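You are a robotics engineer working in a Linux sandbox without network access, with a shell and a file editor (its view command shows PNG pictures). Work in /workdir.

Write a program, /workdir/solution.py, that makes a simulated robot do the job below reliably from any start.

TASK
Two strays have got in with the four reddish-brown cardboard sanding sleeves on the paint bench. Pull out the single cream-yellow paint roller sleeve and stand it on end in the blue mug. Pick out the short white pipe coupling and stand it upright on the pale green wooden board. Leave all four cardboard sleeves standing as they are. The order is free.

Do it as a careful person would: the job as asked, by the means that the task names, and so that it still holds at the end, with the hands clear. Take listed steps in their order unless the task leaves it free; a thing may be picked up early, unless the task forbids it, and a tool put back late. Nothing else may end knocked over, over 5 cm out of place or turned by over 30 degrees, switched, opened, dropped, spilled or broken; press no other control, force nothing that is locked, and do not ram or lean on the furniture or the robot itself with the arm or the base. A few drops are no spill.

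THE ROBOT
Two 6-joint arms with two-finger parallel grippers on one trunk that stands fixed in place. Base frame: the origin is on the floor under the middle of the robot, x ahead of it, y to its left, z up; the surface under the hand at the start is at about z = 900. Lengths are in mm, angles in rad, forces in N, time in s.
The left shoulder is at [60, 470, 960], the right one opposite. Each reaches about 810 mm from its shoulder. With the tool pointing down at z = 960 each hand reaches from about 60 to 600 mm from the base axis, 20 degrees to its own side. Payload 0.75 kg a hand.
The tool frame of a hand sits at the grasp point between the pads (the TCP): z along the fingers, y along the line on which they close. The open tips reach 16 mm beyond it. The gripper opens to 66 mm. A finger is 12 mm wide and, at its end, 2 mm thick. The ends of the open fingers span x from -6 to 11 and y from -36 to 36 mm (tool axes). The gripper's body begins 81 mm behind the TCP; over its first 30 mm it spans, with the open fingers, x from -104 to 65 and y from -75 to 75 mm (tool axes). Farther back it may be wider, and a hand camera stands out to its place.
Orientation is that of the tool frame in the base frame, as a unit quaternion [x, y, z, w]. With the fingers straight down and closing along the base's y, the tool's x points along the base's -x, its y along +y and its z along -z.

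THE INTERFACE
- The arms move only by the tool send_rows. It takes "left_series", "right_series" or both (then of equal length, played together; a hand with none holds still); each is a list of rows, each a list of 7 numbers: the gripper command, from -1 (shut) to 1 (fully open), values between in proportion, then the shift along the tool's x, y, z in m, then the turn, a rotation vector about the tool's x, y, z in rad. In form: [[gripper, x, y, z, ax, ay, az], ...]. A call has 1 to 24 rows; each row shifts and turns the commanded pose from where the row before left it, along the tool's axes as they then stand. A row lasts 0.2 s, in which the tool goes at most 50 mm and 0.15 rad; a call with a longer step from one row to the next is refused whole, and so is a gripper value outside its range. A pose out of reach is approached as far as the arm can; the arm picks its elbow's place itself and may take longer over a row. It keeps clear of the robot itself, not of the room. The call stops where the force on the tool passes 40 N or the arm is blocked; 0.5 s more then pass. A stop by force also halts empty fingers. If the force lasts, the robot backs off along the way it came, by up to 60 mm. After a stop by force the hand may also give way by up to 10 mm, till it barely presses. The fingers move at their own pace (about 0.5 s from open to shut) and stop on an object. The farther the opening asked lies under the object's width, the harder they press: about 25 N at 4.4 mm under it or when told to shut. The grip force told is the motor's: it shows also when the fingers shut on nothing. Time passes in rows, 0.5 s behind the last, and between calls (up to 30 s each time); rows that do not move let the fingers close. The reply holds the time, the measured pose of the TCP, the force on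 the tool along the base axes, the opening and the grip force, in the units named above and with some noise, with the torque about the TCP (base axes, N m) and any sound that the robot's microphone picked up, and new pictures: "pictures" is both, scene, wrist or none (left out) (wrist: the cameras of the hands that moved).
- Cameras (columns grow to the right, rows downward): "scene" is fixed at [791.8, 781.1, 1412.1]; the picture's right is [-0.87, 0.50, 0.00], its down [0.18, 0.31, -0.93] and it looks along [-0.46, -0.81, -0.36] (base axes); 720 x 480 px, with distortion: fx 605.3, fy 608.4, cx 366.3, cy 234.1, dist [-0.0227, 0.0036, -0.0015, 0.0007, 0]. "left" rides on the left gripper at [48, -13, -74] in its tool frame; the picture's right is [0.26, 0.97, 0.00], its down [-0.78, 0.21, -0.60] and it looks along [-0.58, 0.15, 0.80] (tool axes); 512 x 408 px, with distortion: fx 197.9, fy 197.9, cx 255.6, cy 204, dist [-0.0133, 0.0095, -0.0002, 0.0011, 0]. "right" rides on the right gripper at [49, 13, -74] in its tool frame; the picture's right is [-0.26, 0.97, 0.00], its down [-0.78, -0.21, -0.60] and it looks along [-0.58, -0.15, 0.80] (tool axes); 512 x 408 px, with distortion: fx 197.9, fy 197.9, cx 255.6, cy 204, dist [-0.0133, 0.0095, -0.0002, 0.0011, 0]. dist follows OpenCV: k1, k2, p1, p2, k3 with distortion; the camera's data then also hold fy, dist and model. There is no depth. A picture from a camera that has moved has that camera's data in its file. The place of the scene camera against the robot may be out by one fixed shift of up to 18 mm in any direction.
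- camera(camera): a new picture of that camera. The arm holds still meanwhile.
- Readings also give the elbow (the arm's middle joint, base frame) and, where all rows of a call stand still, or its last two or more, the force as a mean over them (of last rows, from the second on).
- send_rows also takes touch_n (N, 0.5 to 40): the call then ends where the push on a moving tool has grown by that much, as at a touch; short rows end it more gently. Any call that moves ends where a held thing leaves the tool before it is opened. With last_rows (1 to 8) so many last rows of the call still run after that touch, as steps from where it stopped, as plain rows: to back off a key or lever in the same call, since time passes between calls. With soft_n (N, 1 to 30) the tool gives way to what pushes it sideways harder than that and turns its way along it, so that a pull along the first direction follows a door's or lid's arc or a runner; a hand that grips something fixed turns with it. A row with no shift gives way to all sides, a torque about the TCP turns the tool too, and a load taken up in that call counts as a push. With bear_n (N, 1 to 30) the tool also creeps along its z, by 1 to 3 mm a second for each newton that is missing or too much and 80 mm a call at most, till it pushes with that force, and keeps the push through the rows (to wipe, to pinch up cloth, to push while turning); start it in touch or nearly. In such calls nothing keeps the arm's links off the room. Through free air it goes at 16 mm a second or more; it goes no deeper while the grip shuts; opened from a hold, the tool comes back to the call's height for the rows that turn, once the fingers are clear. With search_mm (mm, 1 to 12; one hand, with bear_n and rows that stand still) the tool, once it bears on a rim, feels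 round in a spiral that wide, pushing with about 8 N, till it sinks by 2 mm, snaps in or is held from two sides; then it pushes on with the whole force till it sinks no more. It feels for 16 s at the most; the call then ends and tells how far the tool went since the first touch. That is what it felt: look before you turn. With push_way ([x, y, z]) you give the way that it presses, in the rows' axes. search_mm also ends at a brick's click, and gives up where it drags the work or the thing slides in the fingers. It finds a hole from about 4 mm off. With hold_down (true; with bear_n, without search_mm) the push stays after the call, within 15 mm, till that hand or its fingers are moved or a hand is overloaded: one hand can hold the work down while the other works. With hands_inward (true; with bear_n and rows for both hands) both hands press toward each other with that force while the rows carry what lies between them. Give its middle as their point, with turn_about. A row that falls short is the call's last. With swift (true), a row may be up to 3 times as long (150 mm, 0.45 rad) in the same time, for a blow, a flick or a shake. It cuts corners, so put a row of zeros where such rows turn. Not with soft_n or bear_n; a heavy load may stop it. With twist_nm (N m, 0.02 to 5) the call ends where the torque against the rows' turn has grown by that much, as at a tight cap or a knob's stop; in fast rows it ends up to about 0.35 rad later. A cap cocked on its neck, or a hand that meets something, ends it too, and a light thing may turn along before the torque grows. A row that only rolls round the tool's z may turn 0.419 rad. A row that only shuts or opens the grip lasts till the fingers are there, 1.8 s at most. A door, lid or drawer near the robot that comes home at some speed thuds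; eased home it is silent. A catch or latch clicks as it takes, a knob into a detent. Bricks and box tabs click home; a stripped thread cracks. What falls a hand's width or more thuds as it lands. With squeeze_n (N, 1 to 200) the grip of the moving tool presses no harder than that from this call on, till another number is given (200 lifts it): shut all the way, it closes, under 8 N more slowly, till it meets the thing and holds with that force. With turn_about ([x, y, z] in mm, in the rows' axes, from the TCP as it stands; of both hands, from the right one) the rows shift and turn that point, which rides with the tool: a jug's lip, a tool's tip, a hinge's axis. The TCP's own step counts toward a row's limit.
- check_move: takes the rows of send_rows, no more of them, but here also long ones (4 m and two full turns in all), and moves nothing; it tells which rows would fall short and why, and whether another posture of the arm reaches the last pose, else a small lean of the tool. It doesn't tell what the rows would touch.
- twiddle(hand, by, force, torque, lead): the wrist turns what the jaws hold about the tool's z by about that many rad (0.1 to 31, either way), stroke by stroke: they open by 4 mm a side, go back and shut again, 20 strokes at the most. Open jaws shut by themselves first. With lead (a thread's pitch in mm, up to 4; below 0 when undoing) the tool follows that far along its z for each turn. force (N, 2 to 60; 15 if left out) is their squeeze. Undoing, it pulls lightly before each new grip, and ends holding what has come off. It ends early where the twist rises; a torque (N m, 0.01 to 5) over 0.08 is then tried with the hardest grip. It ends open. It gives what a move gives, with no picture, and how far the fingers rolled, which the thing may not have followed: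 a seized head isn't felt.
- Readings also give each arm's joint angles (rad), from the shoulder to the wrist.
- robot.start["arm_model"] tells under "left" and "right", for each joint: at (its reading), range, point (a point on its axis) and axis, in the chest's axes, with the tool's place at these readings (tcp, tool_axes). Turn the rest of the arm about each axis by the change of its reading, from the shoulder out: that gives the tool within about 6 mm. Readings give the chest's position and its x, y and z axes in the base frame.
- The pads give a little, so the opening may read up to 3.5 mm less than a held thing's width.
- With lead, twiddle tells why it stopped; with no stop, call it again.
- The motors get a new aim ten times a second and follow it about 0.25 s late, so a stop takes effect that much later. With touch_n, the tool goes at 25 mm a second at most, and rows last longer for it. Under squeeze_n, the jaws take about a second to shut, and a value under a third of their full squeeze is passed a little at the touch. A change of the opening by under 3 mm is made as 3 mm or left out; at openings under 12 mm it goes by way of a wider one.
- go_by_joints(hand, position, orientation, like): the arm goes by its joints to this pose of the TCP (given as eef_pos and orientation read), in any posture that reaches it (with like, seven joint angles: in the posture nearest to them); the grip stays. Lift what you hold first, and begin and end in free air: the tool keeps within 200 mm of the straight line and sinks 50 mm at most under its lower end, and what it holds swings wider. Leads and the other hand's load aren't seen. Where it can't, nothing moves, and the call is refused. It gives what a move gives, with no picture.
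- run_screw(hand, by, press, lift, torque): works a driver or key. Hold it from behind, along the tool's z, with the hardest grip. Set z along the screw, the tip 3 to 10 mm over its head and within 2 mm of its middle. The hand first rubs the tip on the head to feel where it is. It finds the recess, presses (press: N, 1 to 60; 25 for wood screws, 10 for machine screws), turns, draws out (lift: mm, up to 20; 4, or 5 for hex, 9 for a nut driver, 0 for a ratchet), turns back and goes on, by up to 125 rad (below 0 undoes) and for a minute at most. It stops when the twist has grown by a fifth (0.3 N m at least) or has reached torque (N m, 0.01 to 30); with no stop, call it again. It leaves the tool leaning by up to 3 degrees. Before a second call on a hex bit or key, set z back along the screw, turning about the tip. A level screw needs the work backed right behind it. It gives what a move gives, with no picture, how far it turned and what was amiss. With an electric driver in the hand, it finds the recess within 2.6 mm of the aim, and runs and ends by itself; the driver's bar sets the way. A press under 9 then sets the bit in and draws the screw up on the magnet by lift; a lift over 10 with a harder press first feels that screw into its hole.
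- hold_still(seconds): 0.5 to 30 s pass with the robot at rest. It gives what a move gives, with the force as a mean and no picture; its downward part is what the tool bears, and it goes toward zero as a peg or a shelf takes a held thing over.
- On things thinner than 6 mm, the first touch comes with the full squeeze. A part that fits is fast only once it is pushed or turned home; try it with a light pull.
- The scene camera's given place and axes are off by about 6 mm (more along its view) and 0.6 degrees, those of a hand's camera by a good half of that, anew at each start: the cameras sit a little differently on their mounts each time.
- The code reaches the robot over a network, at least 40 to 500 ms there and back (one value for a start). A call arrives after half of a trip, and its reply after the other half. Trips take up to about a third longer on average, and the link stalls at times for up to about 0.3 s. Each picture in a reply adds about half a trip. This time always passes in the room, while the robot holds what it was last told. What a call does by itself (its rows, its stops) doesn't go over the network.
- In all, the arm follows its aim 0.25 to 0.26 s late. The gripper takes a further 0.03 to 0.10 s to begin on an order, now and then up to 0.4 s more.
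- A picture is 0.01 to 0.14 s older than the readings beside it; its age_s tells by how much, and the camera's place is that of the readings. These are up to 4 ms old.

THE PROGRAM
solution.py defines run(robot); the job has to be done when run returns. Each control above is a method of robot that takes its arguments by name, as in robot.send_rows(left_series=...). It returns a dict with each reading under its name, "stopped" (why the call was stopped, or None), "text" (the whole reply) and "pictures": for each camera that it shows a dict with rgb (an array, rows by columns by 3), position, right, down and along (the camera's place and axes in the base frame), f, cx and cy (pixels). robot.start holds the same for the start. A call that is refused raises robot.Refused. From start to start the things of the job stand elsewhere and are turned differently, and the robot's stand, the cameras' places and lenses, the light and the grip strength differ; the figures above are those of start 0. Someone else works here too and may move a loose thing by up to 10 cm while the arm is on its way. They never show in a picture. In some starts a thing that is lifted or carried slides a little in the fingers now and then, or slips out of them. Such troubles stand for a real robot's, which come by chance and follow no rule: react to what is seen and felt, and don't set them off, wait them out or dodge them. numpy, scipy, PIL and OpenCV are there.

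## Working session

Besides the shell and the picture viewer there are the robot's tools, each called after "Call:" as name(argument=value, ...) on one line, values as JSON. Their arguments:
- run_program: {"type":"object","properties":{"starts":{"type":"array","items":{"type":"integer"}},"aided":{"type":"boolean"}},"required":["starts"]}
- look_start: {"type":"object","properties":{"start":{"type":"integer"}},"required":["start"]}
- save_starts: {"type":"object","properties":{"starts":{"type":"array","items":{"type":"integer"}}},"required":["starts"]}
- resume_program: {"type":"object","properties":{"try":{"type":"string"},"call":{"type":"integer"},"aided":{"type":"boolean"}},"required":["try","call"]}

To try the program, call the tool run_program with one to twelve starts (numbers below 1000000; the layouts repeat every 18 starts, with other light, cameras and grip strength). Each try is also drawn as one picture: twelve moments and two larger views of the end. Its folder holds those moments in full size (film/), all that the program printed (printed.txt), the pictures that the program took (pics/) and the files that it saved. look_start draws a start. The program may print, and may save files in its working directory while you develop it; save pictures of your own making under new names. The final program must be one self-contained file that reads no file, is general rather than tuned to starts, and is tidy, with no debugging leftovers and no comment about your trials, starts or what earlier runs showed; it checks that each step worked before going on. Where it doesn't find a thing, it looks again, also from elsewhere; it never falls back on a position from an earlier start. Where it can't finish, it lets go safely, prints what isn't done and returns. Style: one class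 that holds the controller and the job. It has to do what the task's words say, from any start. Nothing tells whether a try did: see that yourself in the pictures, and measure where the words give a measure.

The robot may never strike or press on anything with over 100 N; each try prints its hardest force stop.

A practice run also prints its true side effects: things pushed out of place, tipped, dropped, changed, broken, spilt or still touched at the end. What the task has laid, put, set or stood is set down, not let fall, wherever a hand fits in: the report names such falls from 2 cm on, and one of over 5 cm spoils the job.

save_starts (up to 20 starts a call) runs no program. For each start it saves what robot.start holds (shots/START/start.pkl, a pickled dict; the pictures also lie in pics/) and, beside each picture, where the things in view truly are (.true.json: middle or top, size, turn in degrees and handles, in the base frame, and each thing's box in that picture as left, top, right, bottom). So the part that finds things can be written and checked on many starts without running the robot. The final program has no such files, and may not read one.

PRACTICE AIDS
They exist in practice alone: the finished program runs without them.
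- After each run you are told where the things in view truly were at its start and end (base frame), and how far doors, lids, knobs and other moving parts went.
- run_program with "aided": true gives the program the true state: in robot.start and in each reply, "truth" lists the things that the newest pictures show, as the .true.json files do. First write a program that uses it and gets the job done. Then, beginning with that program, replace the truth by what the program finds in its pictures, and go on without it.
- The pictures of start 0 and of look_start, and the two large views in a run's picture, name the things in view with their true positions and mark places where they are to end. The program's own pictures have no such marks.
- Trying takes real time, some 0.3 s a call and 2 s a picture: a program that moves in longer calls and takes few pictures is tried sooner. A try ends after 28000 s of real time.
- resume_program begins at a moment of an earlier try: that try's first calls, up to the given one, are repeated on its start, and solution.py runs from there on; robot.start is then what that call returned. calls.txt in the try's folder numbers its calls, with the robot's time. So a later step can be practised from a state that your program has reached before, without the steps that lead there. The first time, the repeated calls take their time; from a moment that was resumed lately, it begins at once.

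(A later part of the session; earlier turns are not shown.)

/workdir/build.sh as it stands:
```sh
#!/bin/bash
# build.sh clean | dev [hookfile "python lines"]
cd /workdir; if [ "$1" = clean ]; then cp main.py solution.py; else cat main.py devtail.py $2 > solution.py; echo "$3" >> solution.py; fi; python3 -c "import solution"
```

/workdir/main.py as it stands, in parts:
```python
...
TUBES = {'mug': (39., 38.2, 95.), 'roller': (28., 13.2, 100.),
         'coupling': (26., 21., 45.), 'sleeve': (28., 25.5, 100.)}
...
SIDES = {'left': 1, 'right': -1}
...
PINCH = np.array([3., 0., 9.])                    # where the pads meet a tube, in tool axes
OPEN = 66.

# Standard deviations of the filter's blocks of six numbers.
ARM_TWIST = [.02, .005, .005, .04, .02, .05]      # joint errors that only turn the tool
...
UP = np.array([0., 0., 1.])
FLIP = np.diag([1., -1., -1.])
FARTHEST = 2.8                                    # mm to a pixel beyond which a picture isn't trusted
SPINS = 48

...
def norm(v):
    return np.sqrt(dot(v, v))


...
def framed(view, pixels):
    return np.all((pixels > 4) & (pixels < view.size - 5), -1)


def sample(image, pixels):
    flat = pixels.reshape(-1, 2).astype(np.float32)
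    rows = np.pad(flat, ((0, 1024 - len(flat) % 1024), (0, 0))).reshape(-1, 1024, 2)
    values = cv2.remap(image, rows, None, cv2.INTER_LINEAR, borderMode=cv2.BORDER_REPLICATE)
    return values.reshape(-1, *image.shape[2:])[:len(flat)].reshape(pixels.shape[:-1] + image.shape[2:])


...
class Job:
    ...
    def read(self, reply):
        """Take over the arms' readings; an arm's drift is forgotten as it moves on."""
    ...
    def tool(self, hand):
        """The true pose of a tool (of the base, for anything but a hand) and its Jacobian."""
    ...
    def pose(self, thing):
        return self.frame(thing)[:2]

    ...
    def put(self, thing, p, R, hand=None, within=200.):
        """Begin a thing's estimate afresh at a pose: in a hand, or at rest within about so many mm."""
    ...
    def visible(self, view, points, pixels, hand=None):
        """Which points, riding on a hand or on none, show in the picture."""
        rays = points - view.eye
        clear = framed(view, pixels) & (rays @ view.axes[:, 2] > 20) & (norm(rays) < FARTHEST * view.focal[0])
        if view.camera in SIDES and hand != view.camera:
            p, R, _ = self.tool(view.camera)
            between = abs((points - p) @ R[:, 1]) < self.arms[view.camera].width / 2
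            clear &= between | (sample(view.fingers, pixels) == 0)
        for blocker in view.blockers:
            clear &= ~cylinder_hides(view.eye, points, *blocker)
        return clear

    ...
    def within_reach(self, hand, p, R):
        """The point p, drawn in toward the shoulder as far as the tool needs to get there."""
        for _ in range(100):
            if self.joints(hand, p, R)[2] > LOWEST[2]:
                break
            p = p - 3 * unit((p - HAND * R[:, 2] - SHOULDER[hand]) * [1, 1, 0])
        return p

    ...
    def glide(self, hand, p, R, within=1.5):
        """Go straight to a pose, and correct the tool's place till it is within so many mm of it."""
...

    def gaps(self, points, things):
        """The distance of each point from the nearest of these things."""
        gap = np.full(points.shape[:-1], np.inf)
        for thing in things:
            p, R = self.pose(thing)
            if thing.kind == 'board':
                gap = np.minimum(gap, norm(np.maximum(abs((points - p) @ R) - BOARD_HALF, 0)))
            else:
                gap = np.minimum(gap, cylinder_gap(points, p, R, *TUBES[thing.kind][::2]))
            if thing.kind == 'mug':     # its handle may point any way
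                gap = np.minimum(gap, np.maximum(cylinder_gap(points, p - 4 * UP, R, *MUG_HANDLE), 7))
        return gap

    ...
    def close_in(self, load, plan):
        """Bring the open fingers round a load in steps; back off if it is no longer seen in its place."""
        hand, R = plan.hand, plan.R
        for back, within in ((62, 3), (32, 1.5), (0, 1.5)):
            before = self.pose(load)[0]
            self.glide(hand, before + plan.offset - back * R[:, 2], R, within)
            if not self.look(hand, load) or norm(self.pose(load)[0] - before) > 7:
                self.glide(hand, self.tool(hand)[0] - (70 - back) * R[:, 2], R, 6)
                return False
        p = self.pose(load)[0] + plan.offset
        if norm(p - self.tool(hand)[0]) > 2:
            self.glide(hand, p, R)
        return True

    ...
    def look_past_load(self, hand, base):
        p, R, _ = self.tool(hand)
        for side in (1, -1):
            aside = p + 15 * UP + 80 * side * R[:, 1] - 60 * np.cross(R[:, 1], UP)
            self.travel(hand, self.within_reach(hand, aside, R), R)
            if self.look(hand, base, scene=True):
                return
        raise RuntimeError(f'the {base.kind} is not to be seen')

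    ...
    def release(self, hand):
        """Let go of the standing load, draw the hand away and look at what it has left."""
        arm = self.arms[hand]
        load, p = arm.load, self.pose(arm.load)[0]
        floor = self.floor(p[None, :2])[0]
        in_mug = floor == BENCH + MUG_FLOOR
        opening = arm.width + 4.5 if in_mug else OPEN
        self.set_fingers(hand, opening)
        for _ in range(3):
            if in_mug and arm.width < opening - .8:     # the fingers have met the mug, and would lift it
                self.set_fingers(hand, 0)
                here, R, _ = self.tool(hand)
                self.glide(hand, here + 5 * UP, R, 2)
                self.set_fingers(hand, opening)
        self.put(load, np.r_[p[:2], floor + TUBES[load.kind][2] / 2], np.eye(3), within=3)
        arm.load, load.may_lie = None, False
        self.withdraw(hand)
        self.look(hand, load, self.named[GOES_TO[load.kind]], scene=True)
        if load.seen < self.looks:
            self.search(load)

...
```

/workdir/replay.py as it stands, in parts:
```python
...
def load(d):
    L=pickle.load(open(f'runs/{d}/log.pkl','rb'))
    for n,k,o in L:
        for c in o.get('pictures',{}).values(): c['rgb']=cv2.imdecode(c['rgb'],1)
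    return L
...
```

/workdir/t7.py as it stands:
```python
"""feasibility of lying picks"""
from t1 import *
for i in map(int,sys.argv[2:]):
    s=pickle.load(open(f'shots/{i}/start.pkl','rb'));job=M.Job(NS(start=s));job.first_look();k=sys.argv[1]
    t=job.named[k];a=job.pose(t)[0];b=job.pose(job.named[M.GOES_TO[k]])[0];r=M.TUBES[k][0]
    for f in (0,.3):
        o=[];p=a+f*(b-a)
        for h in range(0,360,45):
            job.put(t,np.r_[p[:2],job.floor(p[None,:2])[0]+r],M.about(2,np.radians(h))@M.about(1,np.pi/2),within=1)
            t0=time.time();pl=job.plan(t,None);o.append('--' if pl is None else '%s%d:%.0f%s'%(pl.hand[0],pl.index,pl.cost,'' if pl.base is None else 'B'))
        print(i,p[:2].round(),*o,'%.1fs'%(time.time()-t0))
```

```bash
cd /workdir && python3 - <<'E'
import pickle,json,numpy as np
o=[]
for i in range(58):
    s=pickle.load(open(f'shots/{i}/start.pkl','rb'));c=s['pictures']['scene']
    import glob
    J=json.load(open(glob.glob(f'shots/{i}/pics/*scene.true.json')[0]));J=J if isinstance(J,list) else J.get('things',J)
    d=max(np.linalg.norm(np.array(t['centre'])-c['position']) for t in J if t['name'] in('small roller sleeve','mug','drain coupling','sanding sleeve','old painted drawer front'))
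    o.append('%d:%.0f/%.0f=%.1f,%.0f'%(i,d,c['f'],d/c['f'],s['pictures']['left']['f']))
print(*o)
E
cat t1.py | head -60
```

```text
0:1210/605=2.0,198 1:1315/621=2.1,198 2:1424/633=2.3,198 3:2029/633=3.2,198 4:1591/633=2.5,198 5:1119/486=2.3,198 6:1865/633=2.9,198 7:1730/633=2.7,198 8:1020/544=1.9,198 9:1055/614=1.7,198 10:1807/633=2.9,198 11:1118/633=1.8,198 12:1186/612=1.9,198 13:1658/633=2.6,198 14:1178/619=1.9,198 15:1591/633=2.5,198 16:1405/633=2.2,198 17:1653/633=2.6,198 18:1195/578=2.1,198 19:1630/633=2.6,198 20:1080/627=1.7,198 21:1288/627=2.1,198 22:1241/611=2.0,198 23:1083/562=1.9,198 24:1237/622=2.0,198 25:1372/601=2.3,198 26:1026/495=2.1,198 27:1222/589=2.1,198 28:1083/501=2.2,198 29:1254/562=2.2,198 30:1022/542=1.9,198 31:2054/633=3.2,198 32:1373/633=2.2,198 33:1562/633=2.5,198 34:1253/633=2.0,198 35:995/581=1.7,198 36:1565/633=2.5,198 37:1279/587=2.2,198 38:1109/633=1.8,198 39:1160/520=2.2,198 40:1247/558=2.2,198 41:1170/543=2.2,198 42:1243/633=2.0,198 43:1372/633=2.2,198 44:1408/633=2.2,198 45:1059/583=1.8,198 46:1849/633=2.9,198 47:1157/633=1.8,198 48:1065/466=2.3,198 49:1330/602=2.2,198 50:1209/633=1.9,198 51:1234/633=2.0,198 52:1049/503=2.1,198 53:1291/596=2.2,198 54:1555/633=2.5,198 55:1308/606=2.2,198 56:1462/633=2.3,198 57:1940/633=3.1,198
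import pickle,sys,json,time,importlib
import numpy as np, cv2
from types import SimpleNamespace as NS
import main as M
np.set_printoptions(suppress=True,linewidth=200,precision=1)
NAMES={'small roller sleeve':'roller','mug':'mug','drain coupling':'coupling','sanding sleeve':'sleeve','old painted drawer front':'board'}
def tpos(t):
    c=np.array(t['centre'],float)
    if t['name']=='mug': a=np.radians(t['yaw']);c[:2]-=19*np.array([np.cos(a),np.sin(a)])
    return c
def errs(job,T):
    o=[]
    for th in job.things:
        if not th.known: o.append(th.kind[:2]+' --');continue
        p=job.pose(th)[0];c=[tpos(t) for t in T if NAMES.get(t['name'])==th.kind]
        e=min(c,key=lambda c:np.linalg.norm(c-p))-p if c else np.full(3,999)
        o.append('%s%s%.0f,%.0f'%(th.kind[:2],' ' if th.seen==job.looks else '?',e[0],e[1]))
    return ' | '.join(o)
def spy(job,log):
    m=job.match
    def match(view,thing,p,R,s):
        f=m(view,thing,p,R,s);log.append((view,thing.kind,f,sys._getframe(1).f_code.co_name,thing.hand));return f
    job.match=match
def show(log): return ' '.join('%s:%s%s %.2f/%.2f/%s'%(v.camera[0],k[:2],'*' if w=='find' else '',f.quality,f.share,'%.0f'%f.surprise if hasattr(f,'surprise') else '-') for v,k,f,w,h in log)
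if __name__=='__main__':
  for i in map(int,[a for a in sys.argv[1:] if a!='-v']):
    s=pickle.load(open(f'shots/{i}/start.pkl','rb'));T=sum([json.load(open(f'shots/{i}/pics/000_{c}.true.json'))['things'] for c in('scene','left','right')],[])
    job=M.Job(NS(start=s));log=[];spy(job,log);t=time.time();job.first_look()
    print(i,'%.1fs'%(time.time()-t),errs(job,T))
    if '-v' in sys.argv: print('    ',show(log))
def draw(job,view,kind,f,rgb,hand=None,size=400):
    th=NS(kind=kind,hand=hand);P,U,N,S=(x[0] for x in job.outline(view,th,f.p[None],f.R[None]));U=U[S>0];c=(U.max(0)+U.min(0))/2;r=max((U.max(0)-U.min(0)).max()*.7,20);r=min(r,250);k=size/(2*r);o=[]
    A=np.array([[k,0,size/2-k*c[0]],[0,k,size/2-k*c[1]]])
    for im in(rgb[...,::-1].copy(),cv2.cvtColor((view.like[kind]*255).astype(np.uint8),cv2.COLOR_GRAY2BGR)):
        im=cv2.warpAffine(im,A,(size,size),flags=cv2.INTER_CUBIC)
        for u in U: cv2.circle(im,tuple(np.round(A@[*u,1]).astype(int).tolist()),1,(0,0,255),-1)
        o.append(im)
    o=np.hstack(o);cv2.putText(o,'%s %s %.2f/%.2f'%(view.camera,kind,f.quality,f.share),(3,14),0,.5,(0,255,255));return o
def sheet(o,n=2):
    o=o+[o[0]*0]*(-len(o)%n);cv2.imwrite('pics/a.png',np.vstack([np.hstack(o[i:i+n]) for i in range(0,len(o),n)]))
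```

```bash
cd /workdir && python3 - <<'E'
s=open('/workdir/main.py').read()
def rep(a,b,n=1):
    global s
    assert s.count(a)==n,(a,s.count(a))
    s=s.replace(a,b)
rep('''        clear = framed(view, pixels) & (rays @ view.axes[:, 2] > 20) & (norm(rays) < FARTHEST * view.focal[0])
        if view.camera in SIDES and hand != view.camera:
''','''        clear = framed(view, pixels) & (rays @ view.axes[:, 2] > 20)
        if view.camera in SIDES and hand != view.camera:
''')
rep('''            clear &= between | (sample(view.fingers, pixels) == 0)
''','''            clear &= (between | (sample(view.fingers, pixels) == 0)) & (norm(rays) < HAND_SIGHT)
''')
rep('''FARTHEST = 2.8                                    # mm to a pixel beyond which a picture isn't trusted
''','')
rep('''OPEN = 66.
''','''OPEN = 66.
HAND_SIGHT = 570.                                 # farther things are too small in a hand's picture
''')
rep('''        load, p = arm.load, self.pose(arm.load)[0]
''','''        load, (p, R) = arm.load, self.pose(arm.load)
''')
rep('''                here, R, _ = self.tool(hand)
                self.glide(hand, here + 5 * UP, R, 2)
''','''                self.lift(hand, 5, within=2)
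''')
rep('''        self.put(load, np.r_[p[:2], floor + TUBES[load.kind][2] / 2], np.eye(3), within=3)
        arm.load, load.may_lie = None, False
''','''        radius, _, height = TUBES[load.kind]
        arm.load, load.may_lie = None, R[2, 2] < .7
        rise, R = (radius, R) if load.may_lie else (height / 2, np.eye(3))
        self.put(load, np.r_[p[:2], floor + rise], R, within=3)
''')
rep('''        p, R, _ = self.tool(hand)
        self.glide(hand, self.within_reach(hand, p + 40 * UP - 5 * R[:, 2], R), R, 8)
        self.arms[hand].opening = OPEN
        self.glide(hand, self.within_reach(hand, p + 45 * UP - 80 * R[:, 2], R), R, 8)
''','''        self.lift(hand, 40, back=5)
        self.arms[hand].opening = OPEN
        self.lift(hand, 5, back=75)
''')
rep('''        p, R, _ = self.tool(hand)
        self.glide(hand, self.within_reach(hand, p + 25 * UP, R), R, 8)
''','''        self.lift(hand, 25)
''')
rep('''                self.glide(hand, self.tool(hand)[0] - (70 - back) * R[:, 2], R, 6)
''','''                self.lift(hand, 0, back=70 - back)
''')
rep('''    def gaps(''','''    def lift(self, hand, up, back=0., within=8):
        """Move the tool upward and back along its fingers."""
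        p, R, _ = self.tool(hand)
        self.glide(hand, self.within_reach(hand, p + up * UP - back * R[:, 2], R), R, within)

    def gaps(''')
rep('"""Let go of the standing load,','"""Let go of the load that has been set down,')
open('/workdir/main.py','w').write(s)
E
./build.sh dev; python3 t1.py $(seq 0 57) | grep -e '--' ; python3 t7.py roller 3 6 8 14 17
```

```text
10 1.2s mu -- | ro?-9,5 | bo?-9,1 | co?-7,1 | sl?-12,7 | sl?-11,8 | sl?-10,4 | sl?-10,9
32 1.7s mu?-8,-3 | ro?-9,-1 | bo?-11,-1 | co -- | sl?-9,1 | sl?-10,2 | sl?-9,6 | sl?-6,9
33 2.2s mu?6,-6 | ro?4,-5 | bo?2,-6 | co -- | sl?-2,0 | sl?12,-2 | sl?7,-3 | sl?-2,-1
41 0.8s mu -- | ro?-1,11 | bo?-1,6 | co?-1,9 | sl?-4,9 | sl?-3,11 | sl?-2,10 | sl?-2,13
3 [ 571. -132.] r1:2 r1:2 r1:7 r0:5 r0:2 r0:2 r0:7 r1:5 0.2s
3 [ 598. -174.] r1:2 r1:5 r1:11 r0:4 r0:2 r0:5 r0:11 r1:4 0.2s
6 [ 447. -127.] r1:3 r1:10 r0:7 r0:2 r0:3 r0:10 r1:7 r1:2 0.3s
6 [ 442. -167.] r1:5 r0:10 r0:6 r0:2 r0:5 r1:10 r1:6 r1:2 0.3s
8 [410. -13.] l1:1 r1:2 l0:2 l0:2 l0:1 r0:2 l1:2 l1:2 0.2s
8 [439. -53.] r1:2 r1:6 l0:2 l0:2 r0:2 r0:6 l1:2 l1:2 0.3s
14 [ 521. -124.] r1:11 r1:12 r1:5 l0:7 r0:11 r0:12 r0:5 l1:7 0.3s
14 [ 483. -137.] r0:11 -- r1:6 r1:7 r1:11 -- r0:6 r0:7 0.3s
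17 [ 551. -267.] r1:15 r0:16 r0:8 r0:7 r0:15 r1:16 r1:8 r1:7 0.2s
17 [ 518. -275.] -- r0:15 r0:7 r1:12 -- r1:15 r1:7 r0:12 0.2s
```

```bash
cd /workdir && wc -l main.py && cat build.sh
```

```text
1138 main.py
#!/bin/bash
# build.sh clean | dev [hookfile "python lines"]
cd /workdir; if [ "$1" = clean ]; then cp main.py solution.py; else cat main.py devtail.py $2 > solution.py; echo "$3" >> solution.py; fi; python3 -c "import solution"
```

```bash
cd /workdir && sed -n 1,420p main.py
```

```text
"""Stand the paint roller sleeve in the blue mug and the pipe coupling on the green board.

The outlines of the things and of the robot's own fingers are fitted to every picture. One Kalman
filter turns these fits into the poses of the things and into the errors of the cameras and of the
arms' readings. Lengths are in mm, angles in rad; a pose is a point p with a rotation matrix R.
"""
from dataclasses import dataclass
from itertools import product
from types import SimpleNamespace

import cv2
import numpy as np
from scipy.spatial.transform import Rotation

# The things. Tubes are given by outer radius, radius of the opening and height.
BENCH = 900.
TUBES = {'mug': (39., 38.2, 95.), 'roller': (28., 13.2, 100.),
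         'coupling': (26., 21., 45.), 'sleeve': (28., 25.5, 100.)}
BOARD_HALF = np.array([120., 80., 9.])
MUG_FLOOR, MUG_HANDLE = 7., (77., 86.)
GOES_TO = {'roller': 'mug', 'coupling': 'board'}
GRIP_DEPTHS = {'roller': (14.,), 'coupling': (20., 14., 8.)}      # from the upper end, the best first
UPENDING = {'roller': 0., 'coupling': 30.}                        # the cost of standing one the other way up
SLIDE = 16.                                                       # room left under a load for sliding down

# The arms: waist, shoulder, elbow, forearm roll, wrist pitch and wrist roll.
SIDES = {'left': 1, 'right': -1}
SHOULDER = {hand: np.array([60., 470. * side, 960.]) for hand, side in SIDES.items()}
UPPER_ARM, FOREARM, HAND = 305.9, 300., 199.8
LOWEST = np.array([-1.9, -1.3, .42, -1.4, -1.7, -2.9])
HIGHEST = np.array([1.9, 1.3, 2.7, 1.4, 2.1, 2.9])
PLAY = np.array([3, 28, 10, 5, 7, 2]) / 1000      # what friction swallows when a joint turns back
PINCH = np.array([3., 0., 9.])                    # where the pads meet a tube, in tool axes
OPEN = 66.
HAND_SIGHT = 570.                                 # farther things are too small in a hand's picture

# Standard deviations of the filter's blocks of six numbers.
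ARM_TWIST = [.02, .005, .005, .04, .02, .05]      # joint errors that only turn the tool
ARM_OFFSET = [.004] * 6                           # joint errors that also shift it
ARM_DRIFT = [1.5] * 3 + [.004] * 3                # the rest, which changes with the posture
HAND_CAMERA = [3.5] * 3 + [.006] * 3
SCENE_CAMERA = [12.] * 3 + [.012] * 3
IN_FINGERS = [2., 1., 2., .025, .06, .025]
NEAR_A_GUESS = [4.] * 3 + [.05] * 3

NO_EDGE, SILHOUETTE, BORE, CREASE, LIP = range(5)
UP = np.array([0., 0., 1.])
FLIP = np.diag([1., -1., -1.])
SPINS = 48


# ---------------------------------------------------------------------------------- geometry

def dot(a, b):
    return np.einsum('...i,...i->...', a, b)


def norm(v):
    return np.sqrt(dot(v, v))


def unit(v):
    return v / np.maximum(norm(v), 1e-9)[..., None]


def turned(R, v):
    return np.einsum('...ij,...j->...i', R, v)


def rot(vector):
    return Rotation.from_rotvec(vector).as_matrix()


def rotvec(R):
    return Rotation.from_matrix(R).as_rotvec()


def about(axis, angle):
    """Rotation about the x, y or z axis (0, 1 or 2)."""
    return rot(np.multiply.outer(angle, np.eye(3)[axis]))


def leaning(heading, lean):
    """The tool pointing down, tipped by lean toward the heading."""
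    return about(2, heading) @ about(1, np.pi - lean)


def levered(J, lever):
    """The Jacobian J (shift over turn) of a body, for a point that lies lever away on it."""
    return np.vstack([J[:3] + np.cross(J[3:], lever, axis=0), J[3:]])


def variances(deviations):
    return np.diag(np.square(deviations))


def cylinder_gap(points, p, R, radius, height):
    """Distance of points from a solid cylinder, below zero inside it."""
    local = (points - p) @ R
    out = np.hypot(local[..., 0], local[..., 1]) - radius
    over = abs(local[..., 2]) - height / 2
    return np.where((out > 0) & (over > 0), np.hypot(out, over), np.maximum(out, over))


def cylinder_hides(eye, points, p, R, radius, height):
    """Whether the lines from the eye to the points pass through a solid cylinder."""
    start, way = (eye - p) @ R, (points - eye) @ R
    a, b = dot(way[..., :2], way[..., :2]) + 1e-9, way[..., :2] @ start[:2]
    root = np.sqrt(np.maximum(b * b - a * (start[:2] @ start[:2] - radius ** 2), 0))
    ends = [(z - start[2]) / (way[..., 2] + 1e-9) for z in (-height / 2, height / 2)]
    enter = np.maximum((-b - root) / a, np.minimum(*ends))
    leave = np.minimum((-b + root) / a, np.maximum(*ends))
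    return np.maximum(enter, 0) < np.minimum(leave, 1)


# ---------------------------------------------------------------------------------- the arm's shape

def forward(hand, q):
    """The tool's pose at the joint angles q, and the joints' places and axes."""
    p, R = SHOULDER[hand] + 0 * q[..., :3], np.eye(3)
    places, axes = [], []
    for angle, axis, link in zip(q.T, (2, 1, 1, 2, 1, 2), (0, UPPER_ARM, FOREARM, 0, HAND, 0)):
        R = R @ about(axis, angle)
        places.append(p)
        axes.append(R[..., axis])
        p = p + link * R[..., 2]
    return p, R, np.stack(places, -2), np.stack(axes, -2)


def inverse(hand, p, R):
    """The joint angles for a pose of the tool, elbow up; out of reach, the elbow is straight."""
    wrist = p - HAND * R[..., 2] - SHOULDER[hand]
    x, y, z = wrist.T
    waist = np.arctan2(y, x)
    cosine = (dot(wrist, wrist) - UPPER_ARM ** 2 - FOREARM ** 2) / (2 * UPPER_ARM * FOREARM)
    elbow = np.arccos(np.clip(cosine, -1, 1))
    shoulder = (np.arctan2(np.hypot(x, y), z)
                - np.arctan2(FOREARM * np.sin(elbow), UPPER_ARM + FOREARM * np.cos(elbow)))
    W = (about(2, waist) @ about(1, shoulder + elbow)).swapaxes(-1, -2) @ R
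    sign = np.where(W[..., 0, 2] < 0, -1, 1)
    return np.stack([waist, shoulder, elbow, np.arctan2(sign * W[..., 1, 2], sign * W[..., 0, 2]),
                     sign * np.arccos(np.clip(W[..., 2, 2], -1, 1)),
                     np.arctan2(sign * W[..., 2, 1], -sign * W[..., 2, 0])], -1)


def reading_error(hand, q):
    """How an arm's twist, offset and drift shift and turn the tool from where it is read."""
    p, _, places, axes = forward(hand, q)
    J = np.zeros(q.shape[:-1] + (6, 18))
    J[..., 3:, :6] = J[..., 3:, 6:12] = axes.swapaxes(-1, -2)
    J[..., :3, 6:12] = np.cross(axes, p[..., None, :] - places).swapaxes(-1, -2)
    J[..., 12:] = np.eye(6)
    return J


def strain(q):
    """How awkward postures are; infinite beyond the joints' limits or with a straight wrist."""
    allowed = np.all((q > LOWEST) & (q < HIGHEST), -1) & (abs(q[..., 4]) > .2)
    cost = 6 * np.maximum(.9 - q[..., 2], 0) ** 2 + .4 * q[..., 3] ** 2 + .2 * q[..., 5] ** 2
    return np.where(allowed, cost, np.inf)


def subdivided(hand, stations, pace):
    """Postures through the stations, in steps of at most pace mm and pace / 300 rad."""
    path = [stations[0]]
    for a, b in zip(stations, stations[1:]):
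        p, R = forward(hand, np.linspace(a, b, 9))[:2]
        turns = norm(rotvec(R[1:] @ R[:-1].swapaxes(1, 2)))
        longest = max(norm(np.diff(p, axis=0)).max(), 300 * turns.max())
        path.extend(np.linspace(a, b, int(8 * longest / pace) + 2)[1:])


def finger_points(width):
    """Points on the edges of the two fingers, in tool axes."""
    sections = np.array([[16.3, -1.5, 8.3, 0, 2.7], [-20, -15, 15.5, 4, 18.5],
                         [-35, -20, 19, 5, 25], [-52, -27, 33, 7, 32], [-80, -27, 30, 7, 32]])
    levels = np.array([16.3, 7, -2, -11, -20, -35, -52, -66, -80])
    back, front, inner, outer = (np.interp(-levels, -sections[:, 0], s) for s in sections.T[1:])
    finger = np.vstack([np.c_[x, y + width / 2, levels]
                        for x in (back, front) for y in (inner, outer)])
    return np.array([finger, finger * [1, -1, 1]])


def hand_points(width):
    """Points on the fingers, the gripper's body, the camera, the bracket and the wrist."""
    boxes = [(-35, 35, 75, -111, -81), (40, 62, 30, -100, -76), (45, 76, 30, -135, -100),
             (-104, -45, 30, -111, -95), (-135, -60, 30, -175, -108), (-38, 38, 38, -230, -140)]
    points = [np.mgrid[x0:x1:3j, -y:y:(2 + y // 20) * 1j, z0:z1:2j].reshape(3, -1).T
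              for x0, x1, y, z0, z1 in boxes]
    return np.vstack([*finger_points(width), *points])


def hand_cylinders(p, R, width):
    """Rough solids for the fingers and the body of a hand: centre, axes, radius and height of each."""
    parts = [(0, side * (width / 2 + y), z, radius, height) for side in (1, -1)
             for y, z, radius, height in ((3, 6, 8, 22), (10, -20, 16, 30), (20, -58, 26, 46))]
    parts.append((0, 0, -125, 72, 88))
    return [(p + R @ part[:3], R, *part[3:]) for part in parts]


def tube_points(kind):
    radius, _, height = TUBES[kind]
    ring = about(2, np.arange(12) * np.pi / 6)[..., 0] * radius
    return np.vstack([ring + z * height * UP for z in (-.5, 0, .5)])


# ---------------------------------------------------------------------------------- outlines
# For m poses, each gives points (m, n, 3), the edge's direction and the way out at each, and its sort.

def tube_outline(kind, p, R, eye):
    radius, opening, height = TUBES[kind]
    to_eye = eye - p
    axis = R[..., 2]
    if kind != 'mug':
        axis = axis * np.where(dot(axis, to_eye) < 0, -1, 1)[:, None]
    along = dot(axis, to_eye)[:, None]
    across = to_eye - along * axis
    toward, distance = unit(across)[:, None], norm(across)[:, None]
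    axis = axis[:, None]
    graze = np.arccos(np.minimum(radius / (distance + 1e-9), 1))
    near = graze * np.linspace(-.93, .93, 14)
    far = np.pi + (np.pi - graze) * np.linspace(-.93, .93, 16)
    circle = 0 * graze + np.linspace(0, 2 * np.pi, {'mug': 44, 'sleeve': 11}.get(kind, 22), endpoint=False)
    top, flank = height / 2, (distance > radius + 2) * SILHOUETTE
    over, face = along > top, along > top + .08 * distance
    levels = np.linspace(4 - top, top - 4, int(height / 8))
    taper = (levels / top - .5) * (kind == 'mug')
    pieces = [(sign * graze + 0 * levels, radius + taper, levels, flank) for sign in (1, -1)]
    if kind == 'mug':
        pieces += [(near, radius - 3, -top, flank), (circle, opening, top, face * LIP)]
    else:
        pieces += [(near, radius, -top, flank), (far, radius, top, over * SILHOUETTE),
                   (near, radius, top, np.where(over, face * CREASE * (kind != 'sleeve'), SILHOUETTE) * flank),
                   (circle, opening, top, face * BORE)]
    angle, r, z, sort = (np.hstack(part) for part in zip(*(np.broadcast_arrays(*x) for x in pieces)))
    out = np.cos(angle)[..., None] * toward + np.sin(angle)[..., None] * np.cross(axis, toward)
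    straight = np.arange(angle.shape[1])[:, None] < 2 * len(levels)
    points = p[:, None] + r[..., None] * out + z[..., None] * axis
    return points, np.where(straight, axis, np.cross(axis, out)), out, sort


def board_outline(p, R, eye):
    out = np.repeat([[1., 0, 0], [0, 1, 0], [-1, 0, 0], [0, -1, 0]], 14, 0)
    way = np.cross(UP, out)
    rim = (out + way * np.tile(np.linspace(-.9, .9, 14), 4)[:, None]) * BOARD_HALF
    rim, way, out = (v @ R.swapaxes(1, 2) for v in (rim, way, out))
    points = rim + p[:, None]
    level = np.where(dot(out, eye - points) > 0, -1, 1) * BOARD_HALF[2]
    return points + level[..., None] * R[:, None, :, 2], way, out, np.full(level.shape, SILHOUETTE)


def finger_outline(p, R, width):
    edges = [((8.6, 3.4, 14.2), (12.6, 12.2, -5.6), (1, 0, .3), 10),
             ((5.5, .1, 16.3), (.8, .1, 16.3), (0, 0, 1), 4),
             ((-2.8, .5, 12.6), (-13.5, 3.5, -16.4), (-1, 0, .3), 10)]
    parts = np.hstack([[np.linspace(a, b, n) + [0, width / 2, 0], [unit(np.subtract(b, a))] * n, [out] * n]
                       for a, b, out, n in edges])
    points, way, out = (v @ R.swapaxes(1, 2) for v in np.hstack([parts, parts * [1, -1, 1]]))
    return points + p[:, None], way, out, np.full(points.shape[:2], SILHOUETTE)


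# ---------------------------------------------------------------------------------- pictures

def project(view, points):
    local = (points - view.eye) @ view.axes
    depth = np.maximum(local[..., 2], 5.)
    x, y = local[..., 0] / depth, local[..., 1] / depth
    k1, k2, p1, p2, k3 = view.dist
    r2 = np.minimum(x * x + y * y, 4)
    scale = 1 + r2 * (k1 + r2 * (k2 + r2 * k3))
    return view.mid + view.focal * np.stack([x * scale + 2 * p1 * x * y + p2 * (r2 + 2 * x * x),
                                             y * scale + 2 * p2 * x * y + p1 * (r2 + 2 * y * y)], -1)


def framed(view, pixels):
    return np.all((pixels > 4) & (pixels < view.size - 5), -1)


def sample(image, pixels):
    flat = pixels.reshape(-1, 2).astype(np.float32)
    rows = np.pad(flat, ((0, 1024 - len(flat) % 1024), (0, 0))).reshape(-1, 1024, 2)
    values = cv2.remap(image, rows, None, cv2.INTER_LINEAR, borderMode=cv2.BORDER_REPLICATE)
    return values.reshape(-1, *image.shape[2:])[:len(flat)].reshape(pixels.shape[:-1] + image.shape[2:])


def edge_pixels(view, points, way, out):
    """The pixels of edge points and the outward normals there."""
    pixels = project(view, points)
    normal = unit((project(view, points + .5 * way) - pixels)[..., ::-1] * [1, -1])
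    return pixels, normal * np.sign(dot(normal, project(view, points + .5 * out) - pixels))[..., None]


def pixels_per_mm(view, points):
    return view.focal[0] / np.maximum((points - view.eye) @ view.axes[:, 2], 20)


def band(x, low, high, soft):
    return np.clip(np.minimum(x - low, high - x) / soft + .5, 0, 1)


def colour_maps(rgb, bare):
    """For each kind of thing, how much the pixels look like it, judged against those of the bare bench."""
    r, g, b = cv2.split(np.log(cv2.GaussianBlur(rgb, (0, 0), 1.1) + 4))
    colours = np.dstack([r - g, b - g, g])
    wood, bench = sample(colours, bare), np.float32([.06, -.145, 5.05])
    for window in (.1, .07, .05, .04, .04):
        weight = np.exp(-.5 * np.sum(((wood - bench) / [window, window, .4]) ** 2, 1))
        bench = np.float32((weight @ wood + 2 * bench) / (weight.sum() + 2))
    red, blue, light = cv2.split(colours - bench)
    return {'sleeve': band(red, .25, 1.5, .1) * band(blue, -.4, .25, .1),
            'mug': band(red, -2, -.12, .08) * band(blue, .36, 2, .1),
            'roller': band(red, -.15, -.04, .03) * band(red + blue, -.17, .03, .04) * band(light, -.7, 2, .2),
            'coupling': band(red, -.17, -.03, .03) * band(blue, .09, .3, .05) * band(light, -.6, 2, .2),
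            'board': band(red, -.45, -.125, .04) * band(blue, -.3, .12, .04) * band(light, -1.3, 2, .2),
            'fingers': band(light, -9, -.5, .3)}


def nearest_edges(view, kind, pixels, normal, sort, reach):
    """How far along its normal the best edge of the right sort lies from each pixel, if there is one."""
    steps = np.arange(-reach - 3., reach + 3.5)
    line = pixels[:, None] + steps[:, None] * normal[:, None]
    sideways = normal[:, None, ::-1] * [1, -1]
    tone = sum(sample(view.tone, line + k * sideways) for k in (-1.3, 0, 1.3)) / 3
    slope = (tone[:, 2:] - tone[:, :-2]) / 2
    like = sample(view.like[kind], line)
    inside, middle, outside = like[:, :-4], like[:, 2:-2], like[:, 4:]
    sort = sort[:, None]
    strength = np.select([sort == SILHOUETTE, sort == BORE], [norm(slope), slope[..., 0]], -slope[..., 0])
    trust = np.select([sort == SILHOUETTE, sort == BORE, sort == CREASE],
                      [np.clip(inside - .7 * outside, 0, 1), .2 + .8 * np.maximum(middle, outside),
                       .2 + .8 * inside], 1)
    height = strength[:, 1:-1]
    peak = (height >= strength[:, :-2]) & (height > strength[:, 2:])
    score = peak * np.sqrt(np.maximum(height, 0)) * trust * np.exp(-.5 * (steps[2:-2] / (reach + .5)) ** 2)
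    each, best = np.arange(len(score)), score.argmax(1)
    before, at, after = (strength[each, best + k] for k in range(3))
    offset = steps[2:-2][best] + .5 * (before - after) / np.minimum(before - 2 * at + after, -1e-6)
    found = (score[each, best] > .7) & (at > 2.5)
    return offset * found, found


# ---------------------------------------------------------------------------------- the job

@dataclass(eq=False)
class Thing:
    """A thing lies near the pose p, R (in its hand's tool axes, if held); the filter's block has the rest."""
    kind: str
    block: slice = None
    hand: str = None
    p: np.ndarray = None
    R: np.ndarray = None
    known: bool = False
    doubted: bool = False
    may_lie: bool = False
    seen: int = 0


class Job:
    def __init__(self, robot):
        self.robot = robot
        self.x, self.P = np.zeros(0), np.zeros((0, 0))
        self.looks = 0
        self.draws = np.random.default_rng(0).normal(size=(700, 6)) * np.linspace(0, 1, 700)[:, None] ** .1
        self.mounts = {'scene': self.add_block(SCENE_CAMERA)}
        self.arms = {}
        for hand in SIDES:
            self.mounts[hand] = self.add_block(HAND_CAMERA)
            errors = self.add_block(ARM_TWIST + ARM_OFFSET + ARM_DRIFT)
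            self.arms[hand] = SimpleNamespace(errors=errors, q=None, side=np.ones(6), opening=OPEN,
                                              load=None, taken_at=None, parked=False)
        self.things = [Thing(kind, self.add_block([1.] * 6))
                       for kind in ['mug', 'roller', 'board', 'coupling'] + ['sleeve'] * 4]
        self.named = {thing.kind: thing for thing in self.things}
        self.read(robot.start)
        for arm in self.arms.values():
            arm.aim = arm.q

    # ------------------------------------------------------------------ the filter

    def add_block(self, deviations):
        block = slice(len(self.x), len(self.x) + len(deviations))
        self.x, self.P = np.pad(self.x, (0, len(deviations))), np.pad(self.P, (0, len(deviations)))
        self.P[block, block] = variances(deviations)
        return block

    def read(self, reply):
        """Take over the arms' readings; an arm's drift is forgotten as it moves on."""
        for hand, arm in self.arms.items():
            arm.p = np.array(reply[hand + '_eef_pos'])
            arm.R = Rotation.from_quat(reply[hand + '_orientation']).as_matrix()
            arm.width = reply[hand + '_width']
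            q = inverse(hand, arm.p, arm.R)
            kept = 1 if arm.q is None else np.exp(-max(norm(q - arm.q) - .003, 0) / 1.2)
            drift = slice(arm.errors.stop - 6, arm.errors.stop)
            self.x[drift] *= kept
            self.P[drift] *= kept
            self.P[:, drift] *= kept
            self.P[drift, drift] += (1 - kept ** 2) * variances(ARM_DRIFT)
            arm.q = q

    def tool(self, hand):
        """The true pose of a tool (of the base, for anything but a hand) and its Jacobian."""
        J = np.zeros((6, len(self.x)))
        if hand not in SIDES:
            return np.zeros(3), np.eye(3), J
        arm = self.arms[hand]
        J[:, arm.errors] = reading_error(hand, arm.q)
        error = J @ self.x
        return arm.p + error[:3], rot(error[3:]) @ arm.R, J

    def attached(self, hand, block, p, R):
        """The true pose and Jacobian of what rides at about p, R on a hand or on the base."""
        origin, axes, J = self.tool(hand)
        lever = axes @ (p + self.x[block][:3])
        J = levered(J, lever)
        J[:, block] = np.kron(np.eye(2), axes)
        return origin + lever, axes @ rot(self.x[block][3:]) @ R, J

    def frame(self, thing):
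```

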